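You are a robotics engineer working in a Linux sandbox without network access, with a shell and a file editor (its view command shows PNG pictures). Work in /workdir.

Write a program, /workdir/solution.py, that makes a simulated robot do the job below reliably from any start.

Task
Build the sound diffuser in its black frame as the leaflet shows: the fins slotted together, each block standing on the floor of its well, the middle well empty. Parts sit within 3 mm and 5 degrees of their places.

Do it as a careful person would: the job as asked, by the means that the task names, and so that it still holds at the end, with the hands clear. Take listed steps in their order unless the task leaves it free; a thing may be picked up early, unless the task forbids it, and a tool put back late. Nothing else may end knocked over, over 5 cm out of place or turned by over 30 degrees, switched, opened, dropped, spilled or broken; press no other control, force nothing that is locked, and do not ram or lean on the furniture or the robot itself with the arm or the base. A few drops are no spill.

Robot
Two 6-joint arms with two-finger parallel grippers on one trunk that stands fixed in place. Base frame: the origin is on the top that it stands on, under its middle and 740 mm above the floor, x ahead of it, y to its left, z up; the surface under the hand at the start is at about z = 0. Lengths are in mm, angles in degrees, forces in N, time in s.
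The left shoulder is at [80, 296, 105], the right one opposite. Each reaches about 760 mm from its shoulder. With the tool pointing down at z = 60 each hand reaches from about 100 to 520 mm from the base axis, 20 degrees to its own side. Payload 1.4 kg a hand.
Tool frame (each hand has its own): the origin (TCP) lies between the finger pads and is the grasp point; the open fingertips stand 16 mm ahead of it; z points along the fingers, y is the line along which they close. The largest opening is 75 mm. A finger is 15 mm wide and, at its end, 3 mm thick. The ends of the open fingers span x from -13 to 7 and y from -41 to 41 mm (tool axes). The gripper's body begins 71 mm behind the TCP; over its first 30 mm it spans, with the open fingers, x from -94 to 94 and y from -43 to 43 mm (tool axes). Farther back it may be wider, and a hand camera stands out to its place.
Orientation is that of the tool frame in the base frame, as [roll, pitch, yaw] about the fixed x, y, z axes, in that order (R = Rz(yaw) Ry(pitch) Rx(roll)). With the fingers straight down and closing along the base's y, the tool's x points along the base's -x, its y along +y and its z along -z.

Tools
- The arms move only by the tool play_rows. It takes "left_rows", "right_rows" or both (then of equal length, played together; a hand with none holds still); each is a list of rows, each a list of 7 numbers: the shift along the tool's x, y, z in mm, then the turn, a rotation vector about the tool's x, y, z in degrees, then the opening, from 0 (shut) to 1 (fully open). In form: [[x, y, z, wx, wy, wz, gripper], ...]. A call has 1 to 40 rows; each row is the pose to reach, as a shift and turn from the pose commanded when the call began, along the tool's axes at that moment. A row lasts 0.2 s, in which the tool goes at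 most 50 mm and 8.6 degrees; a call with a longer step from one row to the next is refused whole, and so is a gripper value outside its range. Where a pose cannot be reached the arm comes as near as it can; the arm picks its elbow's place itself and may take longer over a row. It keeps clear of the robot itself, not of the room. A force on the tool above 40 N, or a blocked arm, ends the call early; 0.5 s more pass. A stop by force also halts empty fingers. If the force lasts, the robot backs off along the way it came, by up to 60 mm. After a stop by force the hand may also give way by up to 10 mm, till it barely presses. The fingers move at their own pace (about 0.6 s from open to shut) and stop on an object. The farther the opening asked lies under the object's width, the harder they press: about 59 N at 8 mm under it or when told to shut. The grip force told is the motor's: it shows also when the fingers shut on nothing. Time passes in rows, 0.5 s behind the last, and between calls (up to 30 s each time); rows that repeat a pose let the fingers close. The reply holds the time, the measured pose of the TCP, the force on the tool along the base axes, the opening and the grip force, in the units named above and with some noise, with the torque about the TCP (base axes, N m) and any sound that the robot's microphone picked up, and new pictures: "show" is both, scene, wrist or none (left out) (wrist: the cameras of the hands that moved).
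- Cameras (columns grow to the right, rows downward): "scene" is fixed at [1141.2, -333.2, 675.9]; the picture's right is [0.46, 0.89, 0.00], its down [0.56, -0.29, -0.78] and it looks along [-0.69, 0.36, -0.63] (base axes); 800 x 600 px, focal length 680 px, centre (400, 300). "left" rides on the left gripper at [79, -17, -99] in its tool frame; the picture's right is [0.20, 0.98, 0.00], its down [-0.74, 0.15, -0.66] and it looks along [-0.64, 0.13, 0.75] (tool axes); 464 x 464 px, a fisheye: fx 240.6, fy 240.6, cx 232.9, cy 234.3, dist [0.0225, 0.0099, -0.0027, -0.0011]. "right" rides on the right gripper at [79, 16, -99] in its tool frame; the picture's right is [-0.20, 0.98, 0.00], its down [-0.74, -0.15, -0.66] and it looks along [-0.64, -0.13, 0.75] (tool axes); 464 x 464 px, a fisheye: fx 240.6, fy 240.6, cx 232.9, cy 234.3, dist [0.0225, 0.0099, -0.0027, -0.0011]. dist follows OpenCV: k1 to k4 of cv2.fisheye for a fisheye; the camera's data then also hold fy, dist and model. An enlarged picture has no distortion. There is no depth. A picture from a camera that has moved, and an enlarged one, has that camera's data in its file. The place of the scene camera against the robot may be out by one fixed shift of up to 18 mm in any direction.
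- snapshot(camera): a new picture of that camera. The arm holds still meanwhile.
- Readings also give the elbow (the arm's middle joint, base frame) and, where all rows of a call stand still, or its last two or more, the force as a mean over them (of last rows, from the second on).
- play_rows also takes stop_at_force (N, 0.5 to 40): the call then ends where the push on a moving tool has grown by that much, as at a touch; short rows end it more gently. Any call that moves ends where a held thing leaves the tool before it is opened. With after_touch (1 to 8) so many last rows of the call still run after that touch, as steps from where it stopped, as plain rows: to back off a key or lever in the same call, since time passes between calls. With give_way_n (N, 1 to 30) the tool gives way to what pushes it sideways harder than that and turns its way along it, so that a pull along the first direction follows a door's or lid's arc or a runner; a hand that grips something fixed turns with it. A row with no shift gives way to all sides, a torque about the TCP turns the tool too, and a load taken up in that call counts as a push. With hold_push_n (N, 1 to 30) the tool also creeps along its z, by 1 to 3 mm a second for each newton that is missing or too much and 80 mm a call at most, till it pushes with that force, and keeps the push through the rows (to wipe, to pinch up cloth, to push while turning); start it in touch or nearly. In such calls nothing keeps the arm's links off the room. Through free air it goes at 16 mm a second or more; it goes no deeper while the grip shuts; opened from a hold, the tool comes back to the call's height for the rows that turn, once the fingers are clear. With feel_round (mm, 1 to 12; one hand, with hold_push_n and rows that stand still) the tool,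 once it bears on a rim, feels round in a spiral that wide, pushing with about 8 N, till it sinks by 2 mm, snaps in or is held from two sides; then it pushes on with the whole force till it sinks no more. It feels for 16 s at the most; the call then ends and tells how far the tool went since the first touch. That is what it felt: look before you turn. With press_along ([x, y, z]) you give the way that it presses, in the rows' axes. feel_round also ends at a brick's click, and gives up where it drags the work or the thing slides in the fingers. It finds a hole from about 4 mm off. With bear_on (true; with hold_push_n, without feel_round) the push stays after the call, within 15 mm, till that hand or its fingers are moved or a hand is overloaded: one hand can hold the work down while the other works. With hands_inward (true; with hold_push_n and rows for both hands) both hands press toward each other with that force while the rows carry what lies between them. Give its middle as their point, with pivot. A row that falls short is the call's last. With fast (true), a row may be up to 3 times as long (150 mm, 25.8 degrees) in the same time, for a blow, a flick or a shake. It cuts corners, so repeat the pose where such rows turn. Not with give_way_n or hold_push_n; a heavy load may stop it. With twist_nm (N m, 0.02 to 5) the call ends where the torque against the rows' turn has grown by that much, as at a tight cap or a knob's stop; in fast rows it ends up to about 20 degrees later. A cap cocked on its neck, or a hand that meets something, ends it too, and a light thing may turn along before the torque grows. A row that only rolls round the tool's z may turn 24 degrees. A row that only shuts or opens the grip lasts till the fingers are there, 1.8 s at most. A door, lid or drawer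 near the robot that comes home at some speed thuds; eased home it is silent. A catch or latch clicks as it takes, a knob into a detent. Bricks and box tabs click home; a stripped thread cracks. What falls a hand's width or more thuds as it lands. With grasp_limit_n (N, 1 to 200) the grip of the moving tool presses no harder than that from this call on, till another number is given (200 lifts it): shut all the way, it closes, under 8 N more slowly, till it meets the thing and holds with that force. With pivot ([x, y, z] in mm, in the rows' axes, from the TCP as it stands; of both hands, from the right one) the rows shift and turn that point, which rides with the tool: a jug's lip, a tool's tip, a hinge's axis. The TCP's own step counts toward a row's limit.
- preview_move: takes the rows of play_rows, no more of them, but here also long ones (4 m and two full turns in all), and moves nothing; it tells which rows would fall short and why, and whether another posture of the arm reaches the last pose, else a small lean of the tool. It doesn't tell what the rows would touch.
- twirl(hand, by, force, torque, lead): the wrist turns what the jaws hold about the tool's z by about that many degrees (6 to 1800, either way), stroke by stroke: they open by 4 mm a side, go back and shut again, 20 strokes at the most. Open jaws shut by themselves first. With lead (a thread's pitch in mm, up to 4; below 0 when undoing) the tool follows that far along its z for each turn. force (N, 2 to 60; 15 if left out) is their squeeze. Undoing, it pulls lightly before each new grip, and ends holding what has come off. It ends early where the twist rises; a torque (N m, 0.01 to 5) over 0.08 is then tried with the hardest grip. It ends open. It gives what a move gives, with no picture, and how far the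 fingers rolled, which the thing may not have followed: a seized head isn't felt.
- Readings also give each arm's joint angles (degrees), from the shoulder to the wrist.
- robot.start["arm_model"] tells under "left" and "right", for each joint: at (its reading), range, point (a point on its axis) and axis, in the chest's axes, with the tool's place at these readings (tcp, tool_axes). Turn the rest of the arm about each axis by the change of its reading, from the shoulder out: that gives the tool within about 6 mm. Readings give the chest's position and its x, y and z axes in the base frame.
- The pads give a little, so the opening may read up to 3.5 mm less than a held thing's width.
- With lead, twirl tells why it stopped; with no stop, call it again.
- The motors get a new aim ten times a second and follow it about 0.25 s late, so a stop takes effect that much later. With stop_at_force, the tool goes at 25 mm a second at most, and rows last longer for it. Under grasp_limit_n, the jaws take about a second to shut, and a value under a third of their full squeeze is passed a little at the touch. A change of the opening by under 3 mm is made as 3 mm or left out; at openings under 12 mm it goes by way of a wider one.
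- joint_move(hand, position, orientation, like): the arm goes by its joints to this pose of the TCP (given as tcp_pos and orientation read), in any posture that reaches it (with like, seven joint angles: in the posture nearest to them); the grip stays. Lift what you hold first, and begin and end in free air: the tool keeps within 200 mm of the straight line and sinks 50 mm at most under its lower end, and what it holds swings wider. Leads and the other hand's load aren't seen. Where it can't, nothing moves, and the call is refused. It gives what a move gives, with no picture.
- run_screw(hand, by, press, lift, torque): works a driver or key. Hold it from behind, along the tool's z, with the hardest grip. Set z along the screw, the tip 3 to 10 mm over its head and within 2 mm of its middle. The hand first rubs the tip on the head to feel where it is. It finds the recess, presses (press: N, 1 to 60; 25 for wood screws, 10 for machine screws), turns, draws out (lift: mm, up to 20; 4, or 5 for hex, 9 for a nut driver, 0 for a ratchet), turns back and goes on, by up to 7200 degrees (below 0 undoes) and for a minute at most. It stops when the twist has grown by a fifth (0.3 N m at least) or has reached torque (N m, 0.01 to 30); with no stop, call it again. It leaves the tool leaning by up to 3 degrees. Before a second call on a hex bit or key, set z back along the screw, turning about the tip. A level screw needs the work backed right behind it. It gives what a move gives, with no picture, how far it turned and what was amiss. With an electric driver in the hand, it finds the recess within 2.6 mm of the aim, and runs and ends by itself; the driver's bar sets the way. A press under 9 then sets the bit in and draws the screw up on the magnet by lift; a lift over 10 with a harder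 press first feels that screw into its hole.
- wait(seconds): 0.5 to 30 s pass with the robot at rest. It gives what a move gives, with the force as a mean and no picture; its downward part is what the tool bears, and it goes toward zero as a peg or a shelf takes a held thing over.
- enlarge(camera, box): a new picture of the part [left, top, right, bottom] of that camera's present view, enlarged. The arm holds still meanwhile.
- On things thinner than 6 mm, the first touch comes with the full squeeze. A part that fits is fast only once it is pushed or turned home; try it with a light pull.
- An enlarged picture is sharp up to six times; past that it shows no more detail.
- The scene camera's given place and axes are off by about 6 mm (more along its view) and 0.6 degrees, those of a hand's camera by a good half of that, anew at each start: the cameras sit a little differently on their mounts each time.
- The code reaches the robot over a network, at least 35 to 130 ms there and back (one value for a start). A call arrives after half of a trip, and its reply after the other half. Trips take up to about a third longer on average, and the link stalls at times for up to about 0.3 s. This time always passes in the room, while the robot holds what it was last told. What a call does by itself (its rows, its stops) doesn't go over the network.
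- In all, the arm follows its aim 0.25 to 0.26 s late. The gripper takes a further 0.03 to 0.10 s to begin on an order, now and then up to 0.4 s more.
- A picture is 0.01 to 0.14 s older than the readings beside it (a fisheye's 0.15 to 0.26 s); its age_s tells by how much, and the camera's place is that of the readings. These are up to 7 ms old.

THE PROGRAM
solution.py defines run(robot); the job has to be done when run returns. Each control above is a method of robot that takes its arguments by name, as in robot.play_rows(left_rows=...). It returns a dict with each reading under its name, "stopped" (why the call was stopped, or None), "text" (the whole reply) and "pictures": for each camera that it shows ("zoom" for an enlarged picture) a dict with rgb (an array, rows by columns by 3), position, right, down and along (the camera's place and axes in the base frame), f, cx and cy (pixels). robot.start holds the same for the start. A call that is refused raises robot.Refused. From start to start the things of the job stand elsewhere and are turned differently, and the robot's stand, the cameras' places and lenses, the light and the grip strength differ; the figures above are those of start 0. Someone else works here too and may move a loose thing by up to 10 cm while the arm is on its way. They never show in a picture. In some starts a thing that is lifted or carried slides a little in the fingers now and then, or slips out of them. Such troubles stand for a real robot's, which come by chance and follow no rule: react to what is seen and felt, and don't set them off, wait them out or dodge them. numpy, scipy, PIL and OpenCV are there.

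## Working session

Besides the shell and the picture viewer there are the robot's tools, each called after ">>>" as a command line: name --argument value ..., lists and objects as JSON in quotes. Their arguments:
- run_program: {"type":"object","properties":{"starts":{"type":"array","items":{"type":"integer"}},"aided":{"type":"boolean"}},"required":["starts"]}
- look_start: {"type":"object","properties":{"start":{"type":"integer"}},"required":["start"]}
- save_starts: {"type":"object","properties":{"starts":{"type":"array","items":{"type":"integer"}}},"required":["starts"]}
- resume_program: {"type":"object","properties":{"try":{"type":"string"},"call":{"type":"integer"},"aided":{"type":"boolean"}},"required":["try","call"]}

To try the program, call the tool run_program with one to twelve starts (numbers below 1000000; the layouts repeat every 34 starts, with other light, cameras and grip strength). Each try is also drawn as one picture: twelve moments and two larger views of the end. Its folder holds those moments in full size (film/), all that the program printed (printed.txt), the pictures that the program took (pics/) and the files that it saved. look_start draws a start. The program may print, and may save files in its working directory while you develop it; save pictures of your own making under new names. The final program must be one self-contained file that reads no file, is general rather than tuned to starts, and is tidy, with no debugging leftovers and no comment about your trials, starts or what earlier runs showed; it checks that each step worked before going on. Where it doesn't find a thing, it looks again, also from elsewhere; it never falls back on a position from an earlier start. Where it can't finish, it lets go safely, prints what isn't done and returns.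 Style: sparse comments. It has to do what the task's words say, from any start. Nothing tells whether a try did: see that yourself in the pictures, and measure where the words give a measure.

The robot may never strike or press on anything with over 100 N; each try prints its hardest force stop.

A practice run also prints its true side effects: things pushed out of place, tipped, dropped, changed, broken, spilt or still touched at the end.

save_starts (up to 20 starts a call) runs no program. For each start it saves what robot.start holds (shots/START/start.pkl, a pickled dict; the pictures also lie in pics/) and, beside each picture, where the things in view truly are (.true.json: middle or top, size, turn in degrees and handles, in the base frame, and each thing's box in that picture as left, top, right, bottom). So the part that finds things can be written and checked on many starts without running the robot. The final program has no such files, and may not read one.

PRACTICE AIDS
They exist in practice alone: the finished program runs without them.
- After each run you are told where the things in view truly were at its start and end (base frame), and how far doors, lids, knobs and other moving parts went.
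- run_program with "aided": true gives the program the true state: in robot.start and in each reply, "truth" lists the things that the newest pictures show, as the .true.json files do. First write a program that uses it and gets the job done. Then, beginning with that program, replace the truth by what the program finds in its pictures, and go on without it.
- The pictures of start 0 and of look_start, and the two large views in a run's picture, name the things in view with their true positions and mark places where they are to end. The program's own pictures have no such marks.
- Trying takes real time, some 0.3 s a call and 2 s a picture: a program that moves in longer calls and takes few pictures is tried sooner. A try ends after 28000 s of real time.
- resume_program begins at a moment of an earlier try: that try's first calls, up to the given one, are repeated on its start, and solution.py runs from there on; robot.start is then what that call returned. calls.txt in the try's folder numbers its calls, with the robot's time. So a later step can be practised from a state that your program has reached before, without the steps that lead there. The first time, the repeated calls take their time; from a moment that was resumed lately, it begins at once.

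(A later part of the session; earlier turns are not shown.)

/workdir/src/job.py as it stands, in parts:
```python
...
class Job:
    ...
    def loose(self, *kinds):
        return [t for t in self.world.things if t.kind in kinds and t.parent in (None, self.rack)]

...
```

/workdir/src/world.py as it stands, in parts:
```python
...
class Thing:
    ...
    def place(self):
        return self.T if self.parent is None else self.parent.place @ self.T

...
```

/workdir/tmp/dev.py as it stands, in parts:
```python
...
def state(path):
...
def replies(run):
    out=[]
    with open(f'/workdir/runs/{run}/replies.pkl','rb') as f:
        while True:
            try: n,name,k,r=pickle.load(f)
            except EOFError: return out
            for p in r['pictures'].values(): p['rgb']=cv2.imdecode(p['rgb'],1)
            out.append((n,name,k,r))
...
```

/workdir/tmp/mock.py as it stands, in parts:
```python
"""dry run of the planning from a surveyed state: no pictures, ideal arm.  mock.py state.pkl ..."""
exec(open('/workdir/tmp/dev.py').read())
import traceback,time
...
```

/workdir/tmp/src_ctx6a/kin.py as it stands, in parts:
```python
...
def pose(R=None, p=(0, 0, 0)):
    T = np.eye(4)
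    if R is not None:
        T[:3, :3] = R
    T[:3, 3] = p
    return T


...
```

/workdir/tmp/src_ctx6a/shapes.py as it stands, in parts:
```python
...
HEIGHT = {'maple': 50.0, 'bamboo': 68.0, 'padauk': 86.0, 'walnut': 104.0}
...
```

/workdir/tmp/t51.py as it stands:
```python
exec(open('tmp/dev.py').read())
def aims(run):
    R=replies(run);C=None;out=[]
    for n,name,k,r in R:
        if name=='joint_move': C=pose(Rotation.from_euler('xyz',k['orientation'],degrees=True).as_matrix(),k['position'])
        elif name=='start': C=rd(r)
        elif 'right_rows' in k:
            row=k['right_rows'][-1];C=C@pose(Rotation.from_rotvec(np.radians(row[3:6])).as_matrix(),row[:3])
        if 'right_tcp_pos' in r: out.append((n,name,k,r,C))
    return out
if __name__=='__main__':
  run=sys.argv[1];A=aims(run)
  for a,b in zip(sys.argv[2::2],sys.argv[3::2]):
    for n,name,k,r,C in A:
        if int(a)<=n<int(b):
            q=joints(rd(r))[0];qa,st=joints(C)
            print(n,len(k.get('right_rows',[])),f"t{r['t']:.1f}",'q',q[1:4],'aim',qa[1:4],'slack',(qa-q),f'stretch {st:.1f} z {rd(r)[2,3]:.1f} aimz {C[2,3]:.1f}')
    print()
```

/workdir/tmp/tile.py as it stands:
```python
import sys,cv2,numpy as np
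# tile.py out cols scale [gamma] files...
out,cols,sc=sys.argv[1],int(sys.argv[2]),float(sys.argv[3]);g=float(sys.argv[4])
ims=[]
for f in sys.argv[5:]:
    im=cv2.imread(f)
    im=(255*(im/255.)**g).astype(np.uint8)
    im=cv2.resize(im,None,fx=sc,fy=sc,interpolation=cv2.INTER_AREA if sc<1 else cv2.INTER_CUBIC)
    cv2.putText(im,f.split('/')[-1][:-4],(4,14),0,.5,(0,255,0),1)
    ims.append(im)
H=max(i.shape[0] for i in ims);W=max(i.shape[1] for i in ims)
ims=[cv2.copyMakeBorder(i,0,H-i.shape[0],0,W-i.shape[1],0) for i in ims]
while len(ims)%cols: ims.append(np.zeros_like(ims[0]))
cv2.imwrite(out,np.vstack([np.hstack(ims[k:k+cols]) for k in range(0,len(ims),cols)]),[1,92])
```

View /workdir/tmp/a.png

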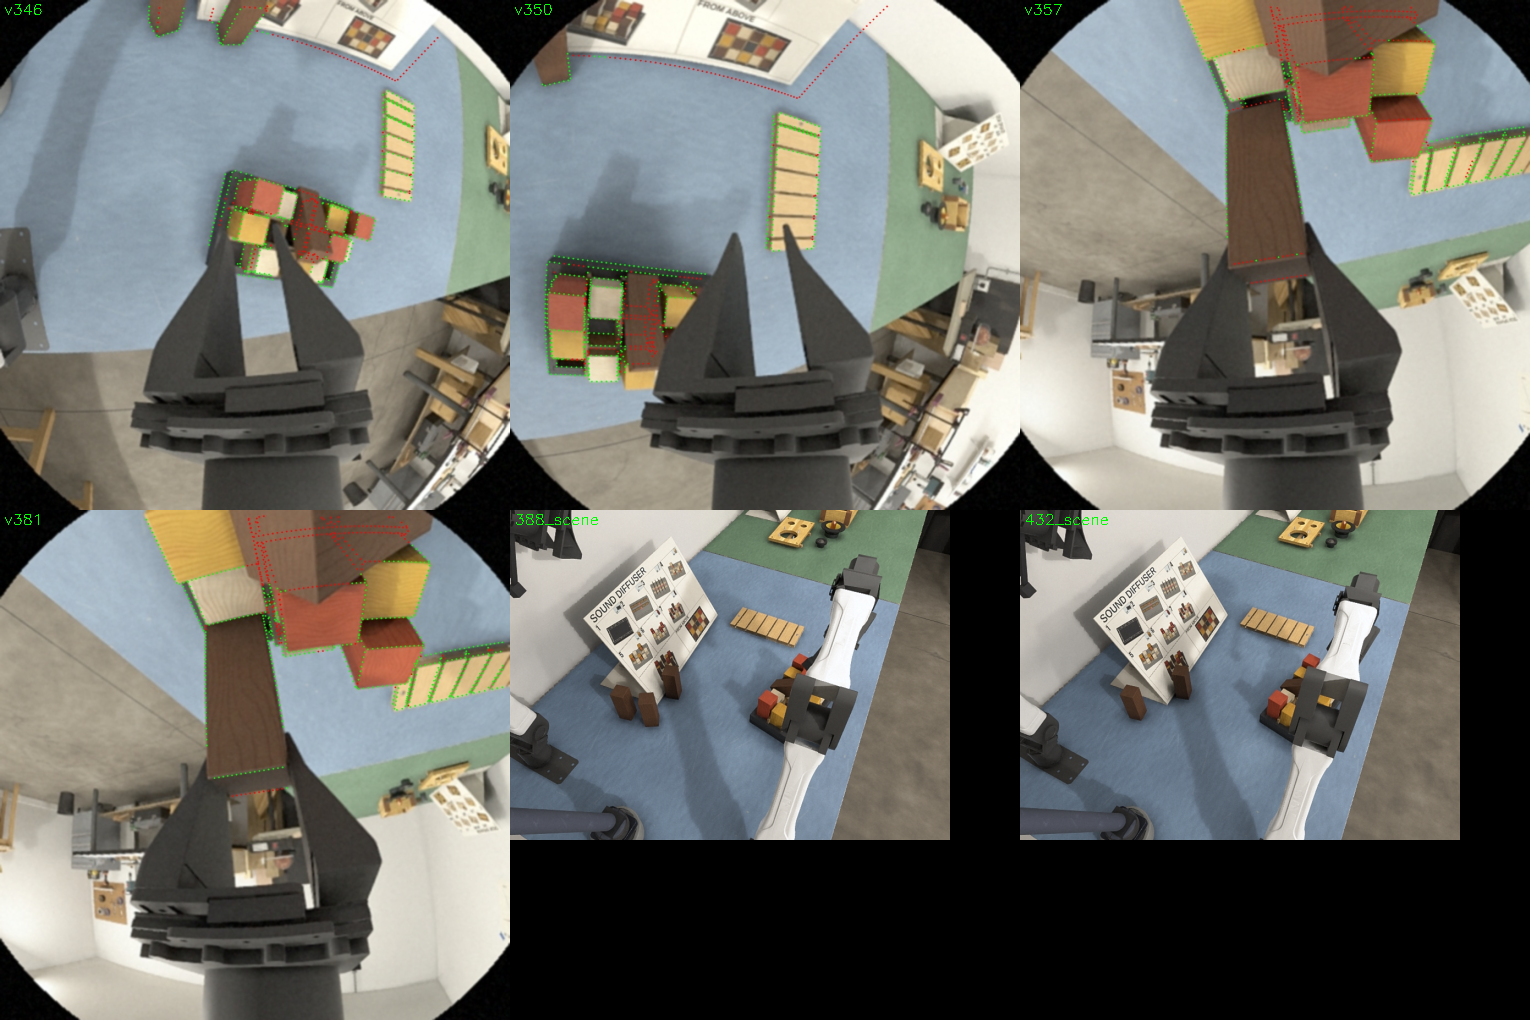

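```bash
cd /workdir && cat > tmp/t54.py <<'E'
exec(open('tmp/t51.py').read().split("if __name__")[0])
for run,n0 in (('031_start4',339),('031_start3',351)):
    A=aims(run);i=[a[0] for a in A].index(n0);C=A[i-1][4];k=A[i][2]
    for j,row in enumerate(k['right_rows']):
        T=C@pose(Rotation.from_rotvec(np.radians(row[3:6])).as_matrix(),row[:3])
        if j%2==0 or j>22: print(j+1,T[:3,3].round(),end='; ')
    print();print(A[i][3]['text'][-420:]);print([ (a[0],a[3]['t']) for a in A[i-3:i+1]])
E
python tmp/t54.py; python - <<'E'
exec(open('/workdir/tmp/dev.py').read())
R=replies('031_start4');print(R[339][3].keys())
for run in ('031_start0','031_start3','031_start4'):
    for n,name,k,r in replies(run):
        if any(w in r.get('text','') for w in ('thud','click','sound')): print(run,n,[p for p in r['text'].split('|') if 'thud' in p or 'click' in p or 'sound' in p])
E
```

```text
1 [124.  37. 149.]; 3 [124.  38. 168.]; 5 [128.  37. 198.]; 7 [152.  37. 214.]; 9 [196.  36. 217.]; 11 [241.  30. 219.]; 13 [286.  17. 221.]; 15 [330.  -1. 221.]; 17 [372. -26. 221.]; 19 [412. -56. 221.]; 21 [449. -91. 219.]; 23 [ 481. -132.  217.]; 24 [ 496. -154.  216.]; 25 [ 509. -177.  214.]; 26 [ 521. -202.  213.]; 27 [ 532. -227.  211.]; 28 [ 541. -253.  209.]; 29 [ 548. -280.  207.]; 30 [ 554. -279.  205.]; 31 [ 560. -279.  194.]; 32 [ 560. -279.  183.]; 
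8, 0.0]
right_finger_gap: 0.0
right_gripper_force: 41.6
right_joint angles: [3.6, 39.2, 0.0, 36.9, 74.2, 97.1, 17.4]
right_elbow: [246.0, -288.0, 309.9]
right joints allow a turn about the tool's z of: [100.0, -140.0]
chest position: [0.0, 0.1, 105.0]
chest axes: [[1.0, 0.0, 0.0], [0.0, 1.0, 0.0], [0.0, 0.0, 1.0]]
stopped in row 31 (right hand): the held thing left the tool; the commanded pose is now the measured one
[(336, 632.9), (337, 634.4), (338, 635.4), (339, 642.4)]
1 [335.  41. 127.]; 3 [345.  15. 130.]; 5 [357.  -8. 138.]; 7 [367. -31. 146.]; 9 [376. -53. 154.]; 11 [384. -76. 162.]; 13 [390. -98. 170.]; 15 [ 396. -120.  177.]; 17 [ 401. -143.  185.]; 
 0.03]
right_finger_gap: 0.0
right_gripper_force: 41.7
right_joint angles: [37.8, 26.5, 0.0, 65.1, 74.1, 91.2, 2.1]
right_elbow: [168.9, -216.1, 341.2]
right joints allow a turn about the tool's z of: [120.0, -120.0]
chest position: [0.0, -0.1, 105.1]
chest axes: [[1.0, 0.0, 0.0], [0.0, 1.0, 0.0], [0.0, 0.0, 1.0]]
stopped in row 10 (right hand): the held thing left the tool; the commanded pose is now the measured one
[(348, 674.6), (349, 676.1), (350, 677.1), (351, 679.6)]
dict_keys(['stopped', 'text', 't', 'left_tcp_pos', 'left_orientation', 'left_ft_force', 'left_ft_torque', 'left_finger_gap', 'left_gripper_force', 'left_joint angles', 'left_elbow', 'right_tcp_pos', 'right_orientation', 'right_ft_force', 'right_ft_torque', 'right_finger_gap', 'right_gripper_force', 'right_joint angles', 'right_elbow', "right joints allow a turn about the tool's z of", 'chest position', 'chest axes', 'stopped in row 31 (right hand)', 'pictures'])
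```

```bash
cd /workdir && grep -v "fit \(walnut\|bamboo\|padauk\|rack\|hand\)" runs/031_start5/log.txt | sed -n '/^#213/,$p' | grep "===\|!!!\|fit maple?" | cut -c1-130 | sed 's/  */ /g' | head -42 | awk 'NR<4 || /===|!!!/'; grep "survey missing" runs/031_start{0,3}/log.txt | cut -c1-200
```

```text
 fit maple? q0.01 n97 [-5.56 1.46 -0.23] [-0. 0.03 4.88]
!!! TROUBLE a maple block is not where it was proceed:1601 work:1488 g:1583 fill_well:1287 take_block:1207
=== saved 214 trouble
=== survey missing ['maple'] not upright [] frame [ 485.38 -215.36]
=== saved 224 survey
=== fill_well maple [82. 0. 18.]
=== release ('maple', array([ 566.83, -233.07, 17.92])) [82. 0. 18.]
=== saved 238 in
=== fill_well maple [ 41. -41. 18.]
=== release ('maple', array([ 518.32, -264.15, 17.41])) [ 41. -41. 18.]
=== saved 252 in
=== fill_well maple [-41. 41. 18.]
runs/031_start0/log.txt:=== survey missing [] not upright [] frame [482.73 -80.92]
runs/031_start0/log.txt:=== survey missing [] not upright [] frame [ 477.4  -214.44]
runs/031_start0/log.txt:=== survey missing [] not upright [] frame [ 476.61 -214.56]
runs/031_start3/log.txt:=== survey missing [] not upright [] frame [506.95 -73.84]
runs/031_start3/log.txt:=== survey missing [] not upright [('padauk', array([246.82, -85.63,  18.  ]))] frame [ 475.69 -209.63]
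runs/031_start3/log.txt:=== survey missing [] not upright [] frame [ 469.02 -152.8 ]
```

```bash
cd /workdir && grep "survey missing\|take_block\|fill_well maple" runs/031_start5/log.txt | cut -c1-150; python - <<'E'
exec(open('tmp/dev.py').read())
import glob
for f in ('state009','state214','state224','state276'):
    try: j=state(f'031_start5/{f}.pkl')
    except Exception as e: print(f,e);continue
    print(f,[(t.kind[0],*t.place[:2,3].round().astype(int).tolist()) for t in j.loose(*HEIGHT)])
E
ls runs/031_start5/v2[12]*.jpg | tr '\n' ' '; python tmp/tile.py tmp/a.png 4 0.42 1 runs/031_start5/v{214,220,222,224}.jpg
```

```text
=== survey missing [] not upright [] frame [493.87 -35.39]
=== fill_well maple [82.  0. 18.]
!!! TROUBLE a maple block is not where it was proceed:1601 work:1488 g:1583 fill_well:1287 take_block:1207
=== survey missing ['maple'] not upright [] frame [ 485.38 -215.36]
=== fill_well maple [82.  0. 18.]
=== fill_well maple [ 41. -41.  18.]
=== fill_well maple [-41.  41.  18.]
=== survey missing [] not upright [] frame [ 485.47 -215.21]
=== fill_well maple [-41. -41.  18.]
state009 [('m', 293, -108), ('m', 301, -238), ('m', 434, -172), ('m', 333, -23), ('b', 248, 49), ('b', 229, -52), ('b', 135, -157), ('p', 432, 116), ('p', 182, 25), ('p', 333, 39), ('w', 140, 131), ('w', 211, 204), ('w', 263, 136), ('w', 335, 107)]
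state214 [('m', 290, -110), ('m', 298, -239), ('m', 223, -183), ('m', 331, -24), ('b', 245, 48), ('b', 226, -53), ('b', 132, -158), ('p', 153, -43), ('p', 179, 23), ('p', 330, 37), ('w', 138, 129), ('w', 208, 202), ('w', 261, 134), ('w', 333, 105)]
state224 [('m', 223, -111), ('m', 290, -109), ('m', 330, -24), ('b', 244, 48), ('b', 133, -158), ('b', 226, -54), ('p', 153, -45), ('p', 179, 23), ('p', 329, 38), ('w', 137, 128), ('w', 207, 201), ('w', 259, 134), ('w', 332, 105)]
state276 [('m', 298, -239), ('b', 245, 48), ('b', 227, -53), ('b', 133, -158), ('p', 179, 23), ('p', 153, -44), ('p', 330, 38), ('w', 332, 106), ('w', 138, 129), ('w', 208, 202), ('w', 260, 134)]
runs/031_start5/v214.jpg runs/031_start5/v220.jpg runs/031_start5/v222.jpg runs/031_start5/v224.jpg runs/031_start5/v226.jpg 
```

View /workdir/tmp/a.png

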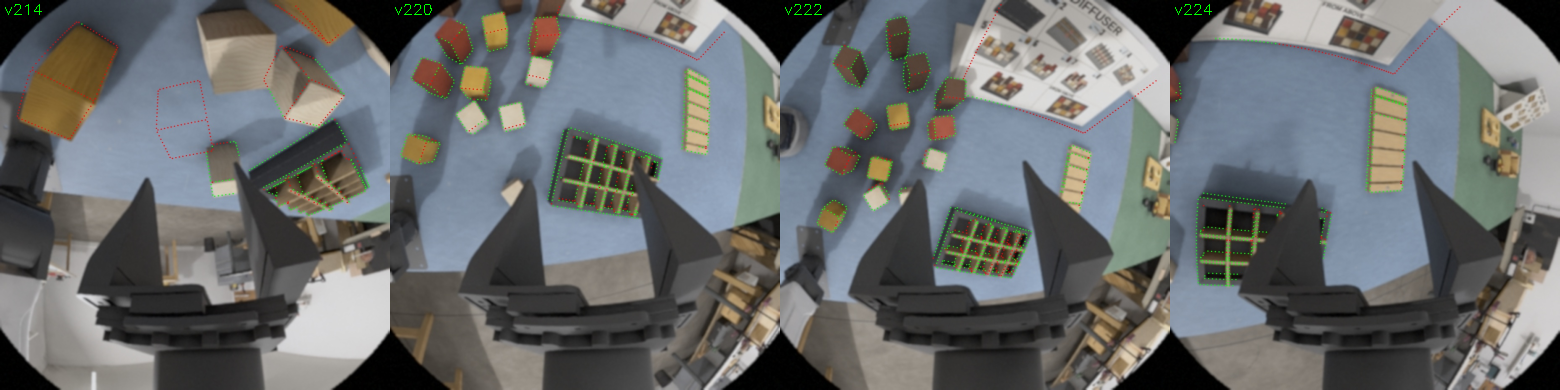

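```bash
cd /workdir && wc -l src/*.py && cat build.sh
```

```text
  199 src/arm.py
   63 src/find.py
  540 src/job.py
   86 src/kin.py
   86 src/shapes.py
   55 src/space.py
  229 src/view.py
  220 src/world.py
 1478 total
#!/bin/bash
cd /workdir; rm -f solution.py
for f in kin shapes view world find space arm job; do [ $f != kin ] && printf '\n\n' >> solution.py; cat src/$f.py >> solution.py; done
cat /dev/null "$@" >> solution.py; python -m py_compile solution.py
```

```bash
cd /workdir && cat src/job.py
```

```text
PATTERN = [['padauk', 'maple', 'walnut', 'bamboo', 'padauk'],
           ['bamboo', 'walnut', None, 'padauk', 'maple'],
           ['walnut', 'maple', 'bamboo', 'maple', 'walnut']]
SEATS = ([('long', planar(0, y * PITCH, 0, FLOOR)) for y in (0.5, -0.5)] +
         [('short', planar(x * PITCH, 0, 90, FLOOR)) for x in (1.5, 0.5, -0.5, -1.5)] +
         [(kind, planar((c - 2) * PITCH, (1 - r) * PITCH, 0, FLOOR))
          for kind in HEIGHT for c in range(4, -1, -1) for r in range(3) if PATTERN[r][c] == kind])
LOOKOUTS = [pose(tool_axes(heading, tilt) @ rot(EX, swing), p) for p, heading, tilt, swing in (
    ((330, -190, 270), -65, -20, -28), ((305, -38, 325), -57, -21, -28), ((520, -90, 250), -60, -15, -42))]
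TABLE = (50, 820, -410, 300)
# Seen from the rack: where the frame is out of the hand's way, and where a fin is stood for a new grip.
ASIDE, STAND = planar(-280, -200, -12), planar(-275, -325, -8)
GRIP_DEPTH = {'maple': 13.0, 'bamboo': 15.0, 'padauk': 15.0, 'walnut': 22.0}
NUDGED = (8, 8, 0), (0, 0, 8)
QUARTERS = [planar(0, 0, 90 * k) for k in range(4)]
NOTHING = np.zeros((0, 4))


def choose(options):
    for option in options:
        return option
    raise Trouble('a place is out of reach')


def upright(T, z=0.0):
    return planar(*T[:2, 3], yaw_of(T), z)


def raised(T, z):
    return moved(T, (0, 0, z))


def radius_of(T):
    return math.dist(T[:2, 3], SHOULDER[:2])


def lying(kind):
    """The pose of a block that lies along x, its middle over the origin."""
    return pose(rot(EY, 90), (-HEIGHT[kind] / 2, 0, BLOCK / 2))


def level_sigmas(T, mm, degrees):
    """Sigmas, along its own axes, of a thing that may shift and turn on a level surface."""
    up = np.rint(np.abs(T[2, :3]))
    return mm * (1 - up), degrees * up


def hold(tilt, x, low):
    """A grip in a thing's own frame: the fingertips stand at x and reach down to the height low."""
    R = tool_axes(0, tilt)
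    tips = np.array([(-5, 0, 16), (6, 0, 16)]) @ R.T
    return pose(R, (x - (R @ (-1, 0, 10))[0], 0, low - tips[:, 2].min()))


def middle_hold(tilt):
    """A grip on a fin that keeps the fingers inside its middle well."""
    return hold(tilt, (tilt - 19) / 7, FIN_HEIGHT - 14)


def block_hold(kind, tilt):
    return hold(tilt, 0, HEIGHT[kind] - GRIP_DEPTH[kind])


class Job:
    def __init__(self, robot):
        start = robot.start
        reading, pic = read_pose(start), start['pictures']['right']
        self.world = World(reading, inv(reading) @ View(pic).T)
        self.world.observe(self.world.view(pic), self.world.hand)
        self.arm = Arm(robot, self.world)
        self.frame = self.rack = self.home = None

    def loose(self, *kinds):
        return [t for t in self.world.things if t.kind in kinds and t.parent in (None, self.rack)]

    def seated(self, *kinds):
        return [t for t in self.world.things if t.kind in kinds and t.parent and t.parent is self.frame]

    def others(self, *things):
        return [t for t in self.world.things if not any(t.rides_on(thing) for thing in things)]

    def missing(self, kind):
        return sum(k == kind for k, _ in SEATS) - sum(t.kind == kind for t in self.world.things)

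    def empty_seats(self):
        return [(kind, seat) for kind, seat in SEATS if all(apart(t.T, seat)[0] > 15 for t in self.seated(kind))]

    # Looking

    def try_out(self, view, kind, guesses, mm, degrees, least):
        """Add a thing to the world at the guess that the picture bears out best, if it does."""
        thing = self.world.add(kind, guesses[0], None, 0, 0)
        quality = []
        for thing.T in guesses:
            quality.append(self.world.fit(view, thing, level_sigmas(thing.T, mm, degrees)).quality)
        T = guesses[np.argmax(quality)]
        if self.world.seek(view, thing, [T], least, level_sigmas(T, mm, degrees)):
            return thing
        self.world.remove(thing)

    def find_frame(self, view, like, hidden):
        if self.frame and self.sees_frame(view):
            return True
        facing = yaw_of(self.frame.T) if self.frame else 0
        guesses = [T @ planar(0, 0, 180 * round((facing - yaw_of(T)) / 180))
                   for _, T in spot(view, like['black'], hidden, (*FRAME_SIZE, RIM), 9, (250, 750, -400, 200))[:4]]
        if guesses and self.frame:
            return self.world.seek(view, self.frame, guesses, 0.44, ((20, 20, 0), (0, 0, 5)))
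        if guesses:
            self.frame = self.try_out(view, 'frame', guesses, 20, 5, 0.4)
        return bool(guesses and self.frame)

    def find_rack(self, view, like, hidden):
        for _, T in spot(view, like['fin'], hidden, (110, 215, 30), 9, (600, 900, -300, 200))[:1]:
            self.rack = self.world.add('rack', T @ planar(0, 0, -180 * round(yaw_of(T) / 180)), None, 0, 0)
            for y in RACK_SLOTS:
                self.world.add('short', planar(0, y, 0, RACK_FLOOR), self.rack, (1, 0.3, 0), 0)
            self.world.seek(view, self.rack, [self.rack.T], 0.2, ((10, 10, 0), (0, 0, 5)))

    def sort_fins(self, view):
        """Tell the long fins in the rack from the short ones by their overhang."""
        like = likeness(view)['fin']
        overhang = [(x, 0, z) for x in (-95, -88, -81, -74) for z in (12, 20, 28)]
        for fin in sorted(self.loose(*LENGTH), key=lambda f: -lookup(view, like, apply(f.place, overhang)).mean())[:2]:
            fin.kind = 'long'
        self.world.observe(view, self.rack)

    def find_blocks(self, view, like, hidden, kind):
        height = HEIGHT[kind]
        spots = spot(view, like[kind], hidden, (BLOCK, BLOCK, height), 3.5, TABLE)
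        if self.home is not None:
            spots += [(score, T @ lying(kind)) for score, T in spot(view, like[kind], hidden, (height, BLOCK, BLOCK), 3.5, TABLE)]
        spots.sort(key=lambda s: -s[0])
        middle = np.array([(0, 0, height / 2, 0)])
        while self.missing(kind):
            guesses = [T for score, T in spots if score > 0.52 and room([T], middle, self.world.things, False) > 12]
            if not (guesses and self.try_out(view, kind, guesses[:10], 5, 8, 0.47)):
                break

    def survey(self):
        """Look over the table from several places and find everything anew."""
        arm, world = self.arm, self.world
        arm.lift(max(200 - arm.place[2, 3], 20))
        arm.anchor()
        stale, frame_seen = self.loose(*HEIGHT), False
        for goal in LOOKOUTS:
            if room([goal], arm.outline(), self.others(world.hand)) < 15:
                continue
            arm.travel(goal)
            while stale:
                world.remove(stale.pop())
            view = arm.look()
            if not arm.load:
                world.observe(view, world.hand)
            like, hidden = likeness(view), covered(view, world.bodies([arm.load] if arm.load else []))
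            frame_seen |= self.find_frame(view, like, hidden)
            for thing in self.loose('rack', *HEIGHT):
                world.observe(view, thing, 0.3)
            if not self.rack:
                self.find_rack(view, like, hidden)
            if not self.loose('leaflet'):
                score, T = spot_leaflet(view, like['paper'])
                if score > 0.55:
                    world.add('leaflet', T, None, 0, 0)
            for kind in filter(self.missing, HEIGHT):
                self.find_blocks(view, like, hidden, kind)
        if not (frame_seen and self.rack):
            raise Trouble('the frame or the rack is not to be seen')
        if self.home is None:
            self.sort_fins(view)
            self.home = self.frame.place

    def sees_frame(self, view):
        self.world.loosen(self.frame, (0.4, 0.4, 0), (0, 0, 0.2))
        fit = self.world.best_fit(view, self.frame, NUDGED)
        jumped = fit.doubt and apart(fit.D @ self.frame.place, self.frame.place)[0] > 12
        return not jumped and self.world.accept(view, fit, 0.44)

    def check_frame(self, view):
        if not self.sees_frame(view):
            raise Trouble('the frame is not where it was')

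    def check_held(self, view, thing):
        across = np.rint(np.abs(thing.T[1, :3]))
        if not self.world.observe(view, thing, 0.25, (5 * (1 - across), 8 * across), 0.12):
            raise Trouble(f'a {thing.kind} part is not seen in the fingers')

    def watch(self, thing):
        view = self.arm.look()
        self.check_frame(view)
        self.check_held(view, thing)

    def height_over(self, thing, seat):
        """How far the higher end of a part stands above its seat."""
        half = LENGTH.get(thing.kind, 0) / 2
        return apply(inv(self.frame.place @ seat) @ thing.place, [(-half, 0, 0), (half, 0, 0)])[:, 2].max()

    # Holding

    def shut_on(self, width):
        if not -2.5 < self.arm.grip(0) - width < 4:
            raise Trouble('the fingers missed')

    def attach(self, thing):
        """Note that the fingers have squared and centred a thing between them."""
        T = inv(self.arm.place) @ thing.place
        k = np.abs(T[1, :3]).argmax()
        T = turned(T, np.cross(T[:3, k] * np.sign(T[1, k]), EY), math.degrees(1), (0, 0, 10))
        T = moved(T, (0, -T[1, 3], 0))
        self.world.put(thing, T, self.world.hand, 1.5 - 1.1 * np.eye(3)[k], 0.7)

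    def carry(self, thing, T):
        """The pose of the hand at which the held thing stands at T."""
        return T @ inv(thing.T)

    def set_down(self, thing, T, opening):
        arm = self.arm
        goal = self.carry(thing, T)
        arm.line(raised(goal, 15), raised(goal, -2), mm=5, learn=0)
        if arm.place[2, 3] > goal[2, 3] + 14:
            arm.lift(30)
            raise Trouble('something is in the way')
        left = moved(T, (thing.place - T)[:3, 3] * (1, 1, 0))
        arm.grip(opening)
        self.world.leave(thing, left, *level_sigmas(T, 1.5, 1.5))

    # Blocks

    def block_grips(self, block, poses, gap, wanted):
        """For each tilt, the cost and the turn of the best grip with which a block goes through these poses."""
        flips = np.eye(4), pose(rot(EX, 180), (0, 0, HEIGHT[block.kind]))
        others, best = self.others(block), {}
        for tilt, flip, quarter in itertools.product(range(0, 135, 5), flips, QUARTERS):
            way = [T @ flip @ quarter @ block_hold(block.kind, tilt) for T in poses]
            T, top = way[-1], (poses[-1] @ flip)[2, 2]
            if top > -0.5 and abs(T[2, 1]) < 0.5 and T[2, 2] < -0.3 and easy(way):
                clear = room(rise(T, T[2, 3] + 110, 22), hand_points(gap), others)
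                q, stretch = joints(T)
                cost = abs(q[5]) / 8 + abs(q[4] - 90) / 3 + 5 * max(wanted - clear, 0) + max(30 - stretch, 0) / 2
                if clear > 0 and cost < best.get(tilt, (math.inf,))[0]:
                    best[tilt] = cost, flip @ quarter
        return best

    def pick_grips(self, block):
        return self.block_grips(block, [raised(block.place, 30), block.place], 56, 8)

    def take_block(self, block, picks, places):
        """Lift a block with the best grip that also serves where it goes. Gives the turn that it will have there."""
        arm = self.arm
        tilt = min(picks.keys() & places.keys(), key=lambda t: picks[t][0] + places[t][0] + abs(t - 10) / 2)
        grip = picks[tilt][1] @ block_hold(block.kind, tilt)
        arm.opening = 58
        arm.travel(within_reach(raised(block.place @ grip, 40)))
        if not self.world.observe(arm.look(), block, 0.5, level_sigmas(block.place, 8, 8)):
            raise Trouble(f'a {block.kind} block is not where it was')
        arm.line(raised(block.place @ grip, 22), block.place @ grip, mm=8)
        self.shut_on(BLOCK)
        self.attach(block)
        arm.lift(25)
        return places[tilt][1] @ inv(picks[tilt][1])

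    def free_spots(self, block, cloud, laid):
        """Places for a block on the table, outside that cloud, the roomiest first."""
        others, body = self.others(block), balls(shell(block.kind))
        spots = [planar(x, y, math.degrees(math.atan2(y - SHOULDER[1], x - SHOULDER[0]))) @ laid
                 for x in range(150, 700, 15) for y in np.arange((self.rack.place @ STAND)[1, 3], 150, 15)]

        def merit(T):
            free = min(room([T], body, others, False), room([np.eye(4)], cloud, [Thing(block.kind, T)], False) + 20)
            return min(free, 45) - abs(radius_of(T) - 300) / 40

        return sorted((T for T in spots if 200 < radius_of(T) < 570), key=merit, reverse=True)[:60:4]

    def put_block(self, block, T):
        self.arm.travel(self.carry(block, raised(T, 25)))
        self.check_held(self.arm.look(), block)
        self.set_down(block, T, 52)
        self.arm.lift(35)

    def set_aside(self, block, cloud=NOTHING):
        """Stand a block at a free place. One that lies and can't be stood up at once is laid where it can."""
        picks = self.pick_grips(block)
        for laid in (np.eye(4), QUARTERS[1] @ lying(block.kind)) if picks else ():
            for T in self.free_spots(block, cloud, laid):
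                places = self.block_grips(block, [raised(T, 25), T], 52, 6)
                if picks.keys() & places.keys():
                    self.put_block(block, T @ self.take_block(block, picks, places))
                    return True
        return False

    def way_in(self, seat):
        """Poses of a block, seen from its seat: leaning, it dips into the well, slides against the fins there and is righted."""
        def beside(d):
            return max([HEIGHT[t.kind] for t in self.seated(*HEIGHT) if math.dist(t.T[:3, 3], seat[:3, 3] + PITCH * d) < 15] + [44])

        inner = np.r_[np.abs(seat[:2, 3]) < (1.5 * PITCH, 0.5 * PITCH), False]
        side = np.where(inner, [1 if beside(e) < beside(-e) else -1 for e in (EX, EY, EZ)], -np.sign(seat[:3, 3])) * (1, 1, 0)
        hover = max(map(beside, (EX, -EX, EY, -EY))) + 12
        steps = ((0, -4, hover, 0), (0, -4, 42, 7), (-3.5, -4, 38, 7), (-3.5, -4, 27, 7), (5.5, 5, 27, 7), (4, 4, 22, 1.5),
                 (1, 1, 12, 0), (0, 0, -8, 0))
        return [moved(turned(np.eye(4), np.cross(EZ, side * inner), lean, side * BLOCK / 2), side * np.where(inner, a, b) + z * EZ)
                for a, b, z, lean in steps]

    def seat_block(self, block, seat, turn):
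        arm, way = self.arm, self.way_in(seat)

        def at(step, shift=(0, 0, 0)):
            return self.carry(block, self.frame.place @ seat @ moved(step, shift) @ turn)

        arm.travel(at(way[0]), 10)
        for shift, yaw in (((0, 0, 0), 0), ((1.5, 1.5, -2), 1.5), ((-1.5, -1.5, -2), -1.5)):
            self.watch(block)
            arm.line(at(way[0], (0, 0, -6)), at(way[1]), mm=6, learn=0)
            self.watch(block)
            arm.line(*(at(planar(0, 0, yaw) @ step, shift) for step in way[2:]), mm=2.5, learn=0)
            self.watch(block)
            if self.height_over(block, seat) < 6:
                return self.release(block, seat, 46)
            arm.line(raised(arm.place, 15), at(way[0]), mm=8)
        raise Trouble(f'a {block.kind} block does not go in')

    def release(self, part, seat, opening):
        self.arm.line(self.arm.place, learn=0)
        self.arm.grip(opening)
        self.world.put(part, seat, self.frame, 0.3, 0.3)
        self.arm.lift(40)

    def fill_well(self, kind, seat):
        blocks = sorted(self.loose(kind), key=lambda b: radius_of(b.place))
        way = [self.frame.place @ seat @ step for step in self.way_in(seat)[:-1] + [np.eye(4)]]
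        places = self.block_grips(blocks[0], way, 44, 3)
        for block in blocks:
            picks = self.pick_grips(block)
            if picks.keys() & places.keys():
                return self.seat_block(block, seat, self.take_block(block, picks, places))
        if self.frame_astray():
            return self.move_frame(self.rack.place @ ASIDE)
        around = sorted(self.loose(*HEIGHT), key=lambda b: apart(b.place, blocks[0].place)[0])
        if not any(map(self.set_aside, around[:4])):
            raise Trouble(f'a {kind} block is out of reach')

    # The frame

    def frame_astray(self):
        mm, degrees = apart(self.frame.place, self.rack.place @ ASIDE)
        return mm > 22 or degrees > 7

    def handles(self):
        """Grips on the frame's wall or on a part in it, with what they hold and its width."""
        for tilt in range(10, 56, 5):
            yield planar(0, 6 - FRAME_SIZE[1] / 2) @ hold(tilt, 0, FLOOR + 5), self.frame, 12
            for fin in self.seated('long'):
                yield fin.T @ middle_hold(tilt), fin, 4
            for block, quarter in itertools.product(self.seated(*HEIGHT), QUARTERS):
                yield block.T @ quarter @ block_hold(block.kind, tilt), block, BLOCK

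    def clear(self, cloud):
        """Move the blocks that stand in this cloud of balls."""
        cloud = cloud[cloud[:, 2] - cloud[:, 3] < HEIGHT['walnut'] + 15]
        for block in self.loose(*HEIGHT):
            if room([np.eye(4)], cloud, [block], False) < 8 and not self.set_aside(block, cloud):
                raise Trouble(f'a {block.kind} block is in the way')

    def move_frame(self, goal):
        arm, frame = self.arm, self.frame
        way = [frame.place] + between(frame.place, goal, 25, 6)
        grip, width = choose((grip, width) for grip, part, width in self.handles()
                             if easy([raised(T @ grip, z) for T in (frame.place, goal) for z in (0, 40)])
                             and room([frame.place @ grip], hand_points(width + 14), [t for t in self.seated(*SHAPES) if t is not part]) > 3)
        self.clear(np.vstack([self.fin_space(), swept(way, balls(shell('frame'))), swept([T @ grip for T in way], hand_points(width))]))
        arm.opening = width + 18
        arm.travel(raised(frame.place @ grip, 40))
        self.check_frame(arm.look())
        arm.line(raised(frame.place @ grip, 20), frame.place @ grip, mm=8)
        self.shut_on(width)
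        held, shift = inv(arm.place) @ frame.place, (goal - frame.place)[:3, 3]
        arm.line(moved(goal, 9 * shift / np.linalg.norm(shift) - EZ) @ inv(held), mm=8, learn=0)
        self.world.leave(frame, upright(arm.place @ held), (4, 4, 0), (0, 0, 4))
        arm.grip(width + 14)
        arm.lift(60)
        self.check_frame(arm.look())

    # Fins

    def fin_ways(self, fin):
        """Poses of the hand: a skew pinch on the corner of a fin, where that has drawn it into reach, and the grip that lifts it."""
        half = LENGTH[fin.kind] / 2
        grip = hold(53, 17 - half, 14)
        pull = choose(d for d in range(0, 120, 3) if easy([fin.place @ planar(-d, 0) @ grip], 4))
        if pull == 0:
            return [fin.place @ grip]

        def pinch(R, depth, down):
            return fin.place @ pose(R, (depth - half, 0, FIN_HEIGHT - down) - 16 * R[:, 2])

        for depth, skew, tilt in itertools.product((10, 8, 6), range(0, 19, 2), range(61, 54, -1)):
            # With this roll the fingertip's edge lies flat on the fin, which then does not jam in its groove.
            R = rot(EX, skew / math.tan(math.radians(tilt)) + min(skew, 2)) @ tool_axes(skew, tilt)
            first = pinch(R, depth, 7.5)
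            if apply(first, CAMERA)[2] > 21.5 and easy([first], 3):
                return [first, pinch(rot(EY, 1) @ R, depth - pull - 5, 9), fin.place @ planar(-pull - 3, 0) @ grip]
        raise Trouble('a fin is out of reach')

    def stand_space(self, kind, stand):
        poses = [stand @ hold(54, x - LENGTH[kind] / 2, 13) for x in (5, 35, 65)]
        return np.vstack([swept(poses, hand_points(24)), swept([stand], balls(shell(kind)) + (0, 0, 0, 20))])

    def fin_space(self):
        """Balls that fill the room which the hand needs till all fins are out of the rack."""
        clouds = [NOTHING]
        for fin in self.loose(*LENGTH):
            if fin.parent:
                poses = [moved(T, (-back, 0, 0)) for T in self.fin_ways(fin) for back in (0, 22)]
                clouds += [swept(poses, hand_points(24)), self.stand_space(fin.kind, self.rack.place @ STAND)]
        return np.vstack(clouds)

    def draw_fin(self, fin):
        """Take a fin from the rack by its end."""
        arm, world = self.arm, self.world
        arm.opening = 24
        arm.travel(moved(self.fin_ways(fin)[0], (-22, 0, 22)))
        view = arm.look()
        world.observe(view, self.rack)
        if not world.observe(view, fin):
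            raise Trouble('a fin is not where it was')
        first, *draw = self.fin_ways(fin)
        arm.line(moved(first, (-12, 0, 4)), first, mm=5, learn=0)
        arm.settle(first)
        while draw:
            self.shut_on(4)
            start = arm.place
            arm.line(draw[0], mm=5, learn=0)
            drawn = (arm.place - start)[:3, 3] @ fin.place[:3, 0]
            world.put(fin, fin.T @ planar(drawn, 0), self.rack, (2, 0.5, 2), (1, 2, 0.5))
            self.shut_on(4)
            arm.grip(14)
            if drawn > -3:
                raise Trouble('a fin sticks in the rack')
            first, *draw = self.fin_ways(fin)
            arm.line(first, mm=4, learn=0)
        self.shut_on(4)
        self.attach(fin)
        arm.line(moved(arm.place, (-20, 0, 50)), learn=0)

    def stand_fin(self, fin, stand):
        self.arm.travel(self.carry(fin, raised(stand, 30)))
        self.set_down(fin, stand, 13)

    def grip_middle(self, fin, seat):
        """Take a fin that stands on the table by its middle."""
        arm, world = self.arm, self.world
        grip = choose(g for g in map(middle_hold, range(10, 54, 2))
                      if easy([raised(T @ g, z) for T in (fin.place, self.frame.place @ seat) for z in (0, 55)], 7))
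        if arm.opening != 13:
            arm.opening = 30
            arm.travel(within_reach(raised(fin.place @ grip, 35)))
            if not world.observe(arm.look(), fin, 0.35, NUDGED):
                raise Trouble('a fin is not where it was')
        for _ in range(3):
            arm.line(moved(fin.place @ grip, (-15, 0, -4 if arm.opening == 13 else 16)), fin.place @ grip, mm=6)
            self.shut_on(4)
            self.attach(fin)
            view = arm.look()
            self.check_frame(view)
            if not world.seek(view, fin, [fin.T @ planar(x, 0) for x in range(-15, 16, 3)], 0.3, ((1, 0, 0), 0)):
                raise Trouble('a fin is not seen in the fingers')
            if abs((inv(fin.T) - grip)[0, 3]) < 4:
                return arm.lift(30)
            arm.grip(13)
            world.leave(fin, upright(fin.place), (1, 1, 0), (0, 0, 1))
        raise Trouble('the fingers miss the middle of a fin')

    def seat_fin(self, fin, seat):
        """Dip the near end into its groove, draw it against the groove's back, level the fin and push it down."""
        arm = self.arm
        lean, clear, dip, back = (3, 24, 12, 2) if fin.kind == 'long' else (6, 41, 19, 1.2)

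        def at(x, z, pitch):
            return self.carry(fin, self.frame.place @ seat @ pose(rot(EY, -pitch), (x, 0, z)))

        arm.travel(within_reach(at(back, clear + 14, lean)), 10)
        for x in (0, -2.5, 2.5, -5):
            self.watch(fin)
            arm.line(at(x + back, clear + 4, lean), at(x + back, dip, lean), mm=4, learn=0)
            self.watch(fin)
            arm.line(at(x - 5, dip, lean), at(x - 4, 9, 0), at(x, -9, 0), mm=2.5, learn=0)
            self.watch(fin)
            if self.height_over(fin, seat) < 4:
                return self.release(fin, seat, 16)
            arm.line(raised(arm.place, 20), within_reach(at(back, clear + 14, lean)), mm=8)
        raise Trouble('a fin does not go in')

    def fill_grooves(self, kind, seat):
        if self.frame_astray():
            self.move_frame(self.rack.place @ ASIDE)
        self.clear(self.fin_space())
        fin = min(self.loose(kind), key=lambda f: (f.parent is not None, f.place[1, 3]))
        if fin.parent:
            self.draw_fin(fin)
            self.stand_fin(fin, self.rack.place @ STAND)
        self.grip_middle(fin, seat)
        self.seat_fin(fin, seat)

    # The whole job

    def put_down(self, thing):
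        """Leave the held thing at a free place on the table."""
        arm, others = self.arm, self.others(thing)
        if thing.kind in LENGTH:
            drag = [Thing('frame', T) for T in between(self.frame.place, self.rack.place @ ASIDE, 25, 6)]
            stands = [self.rack.place @ moved(STAND, (x, y, 0)) for x in (0, -40, 40) for y in range(0, 320, 20)]
            self.stand_fin(thing, max((T for T in stands if easy([self.carry(thing, T)])), key=lambda T: min(
                room([np.eye(4)], self.stand_space(thing.kind, T), others + drag, False), 5)))
            arm.grip(24)
            return arm.lift(45)
        turns = [flip @ quarter for flip in (np.eye(4), pose(rot(EX, 180), (0, 0, HEIGHT[thing.kind]))) for quarter in QUARTERS]
        places = (T @ turn for laid in (np.eye(4), lying(thing.kind)) for T in self.free_spots(thing, NOTHING, laid) for turn in turns)
        self.put_block(thing, choose(T for T in places if easy([self.carry(thing, raised(T, z)) for z in (0, 25)])
                                     and room([self.carry(thing, T)], hand_points(52), others) > 3))

    def recover(self):
        arm = self.arm
        if arm.load and arm.grip(0) < 1.5:
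            self.world.remove(arm.load)
        if not arm.load:
            arm.grip(min(max(self.world.gap + 12, 24), OPEN))
        self.survey()
        if arm.load:
            self.put_down(arm.load)

    def work(self):
        while self.empty_seats():
            kind, seat = self.empty_seats()[0]
            if not self.loose(kind):
                raise Trouble(f'no {kind} part is to be seen')
            (self.fill_grooves if kind in LENGTH else self.fill_well)(kind, seat)
        mm, degrees = apart(self.frame.place, self.home)
        if mm > 30 or degrees > 15:
            self.move_frame(self.home)
        self.arm.travel(LOOKOUTS[0])
```

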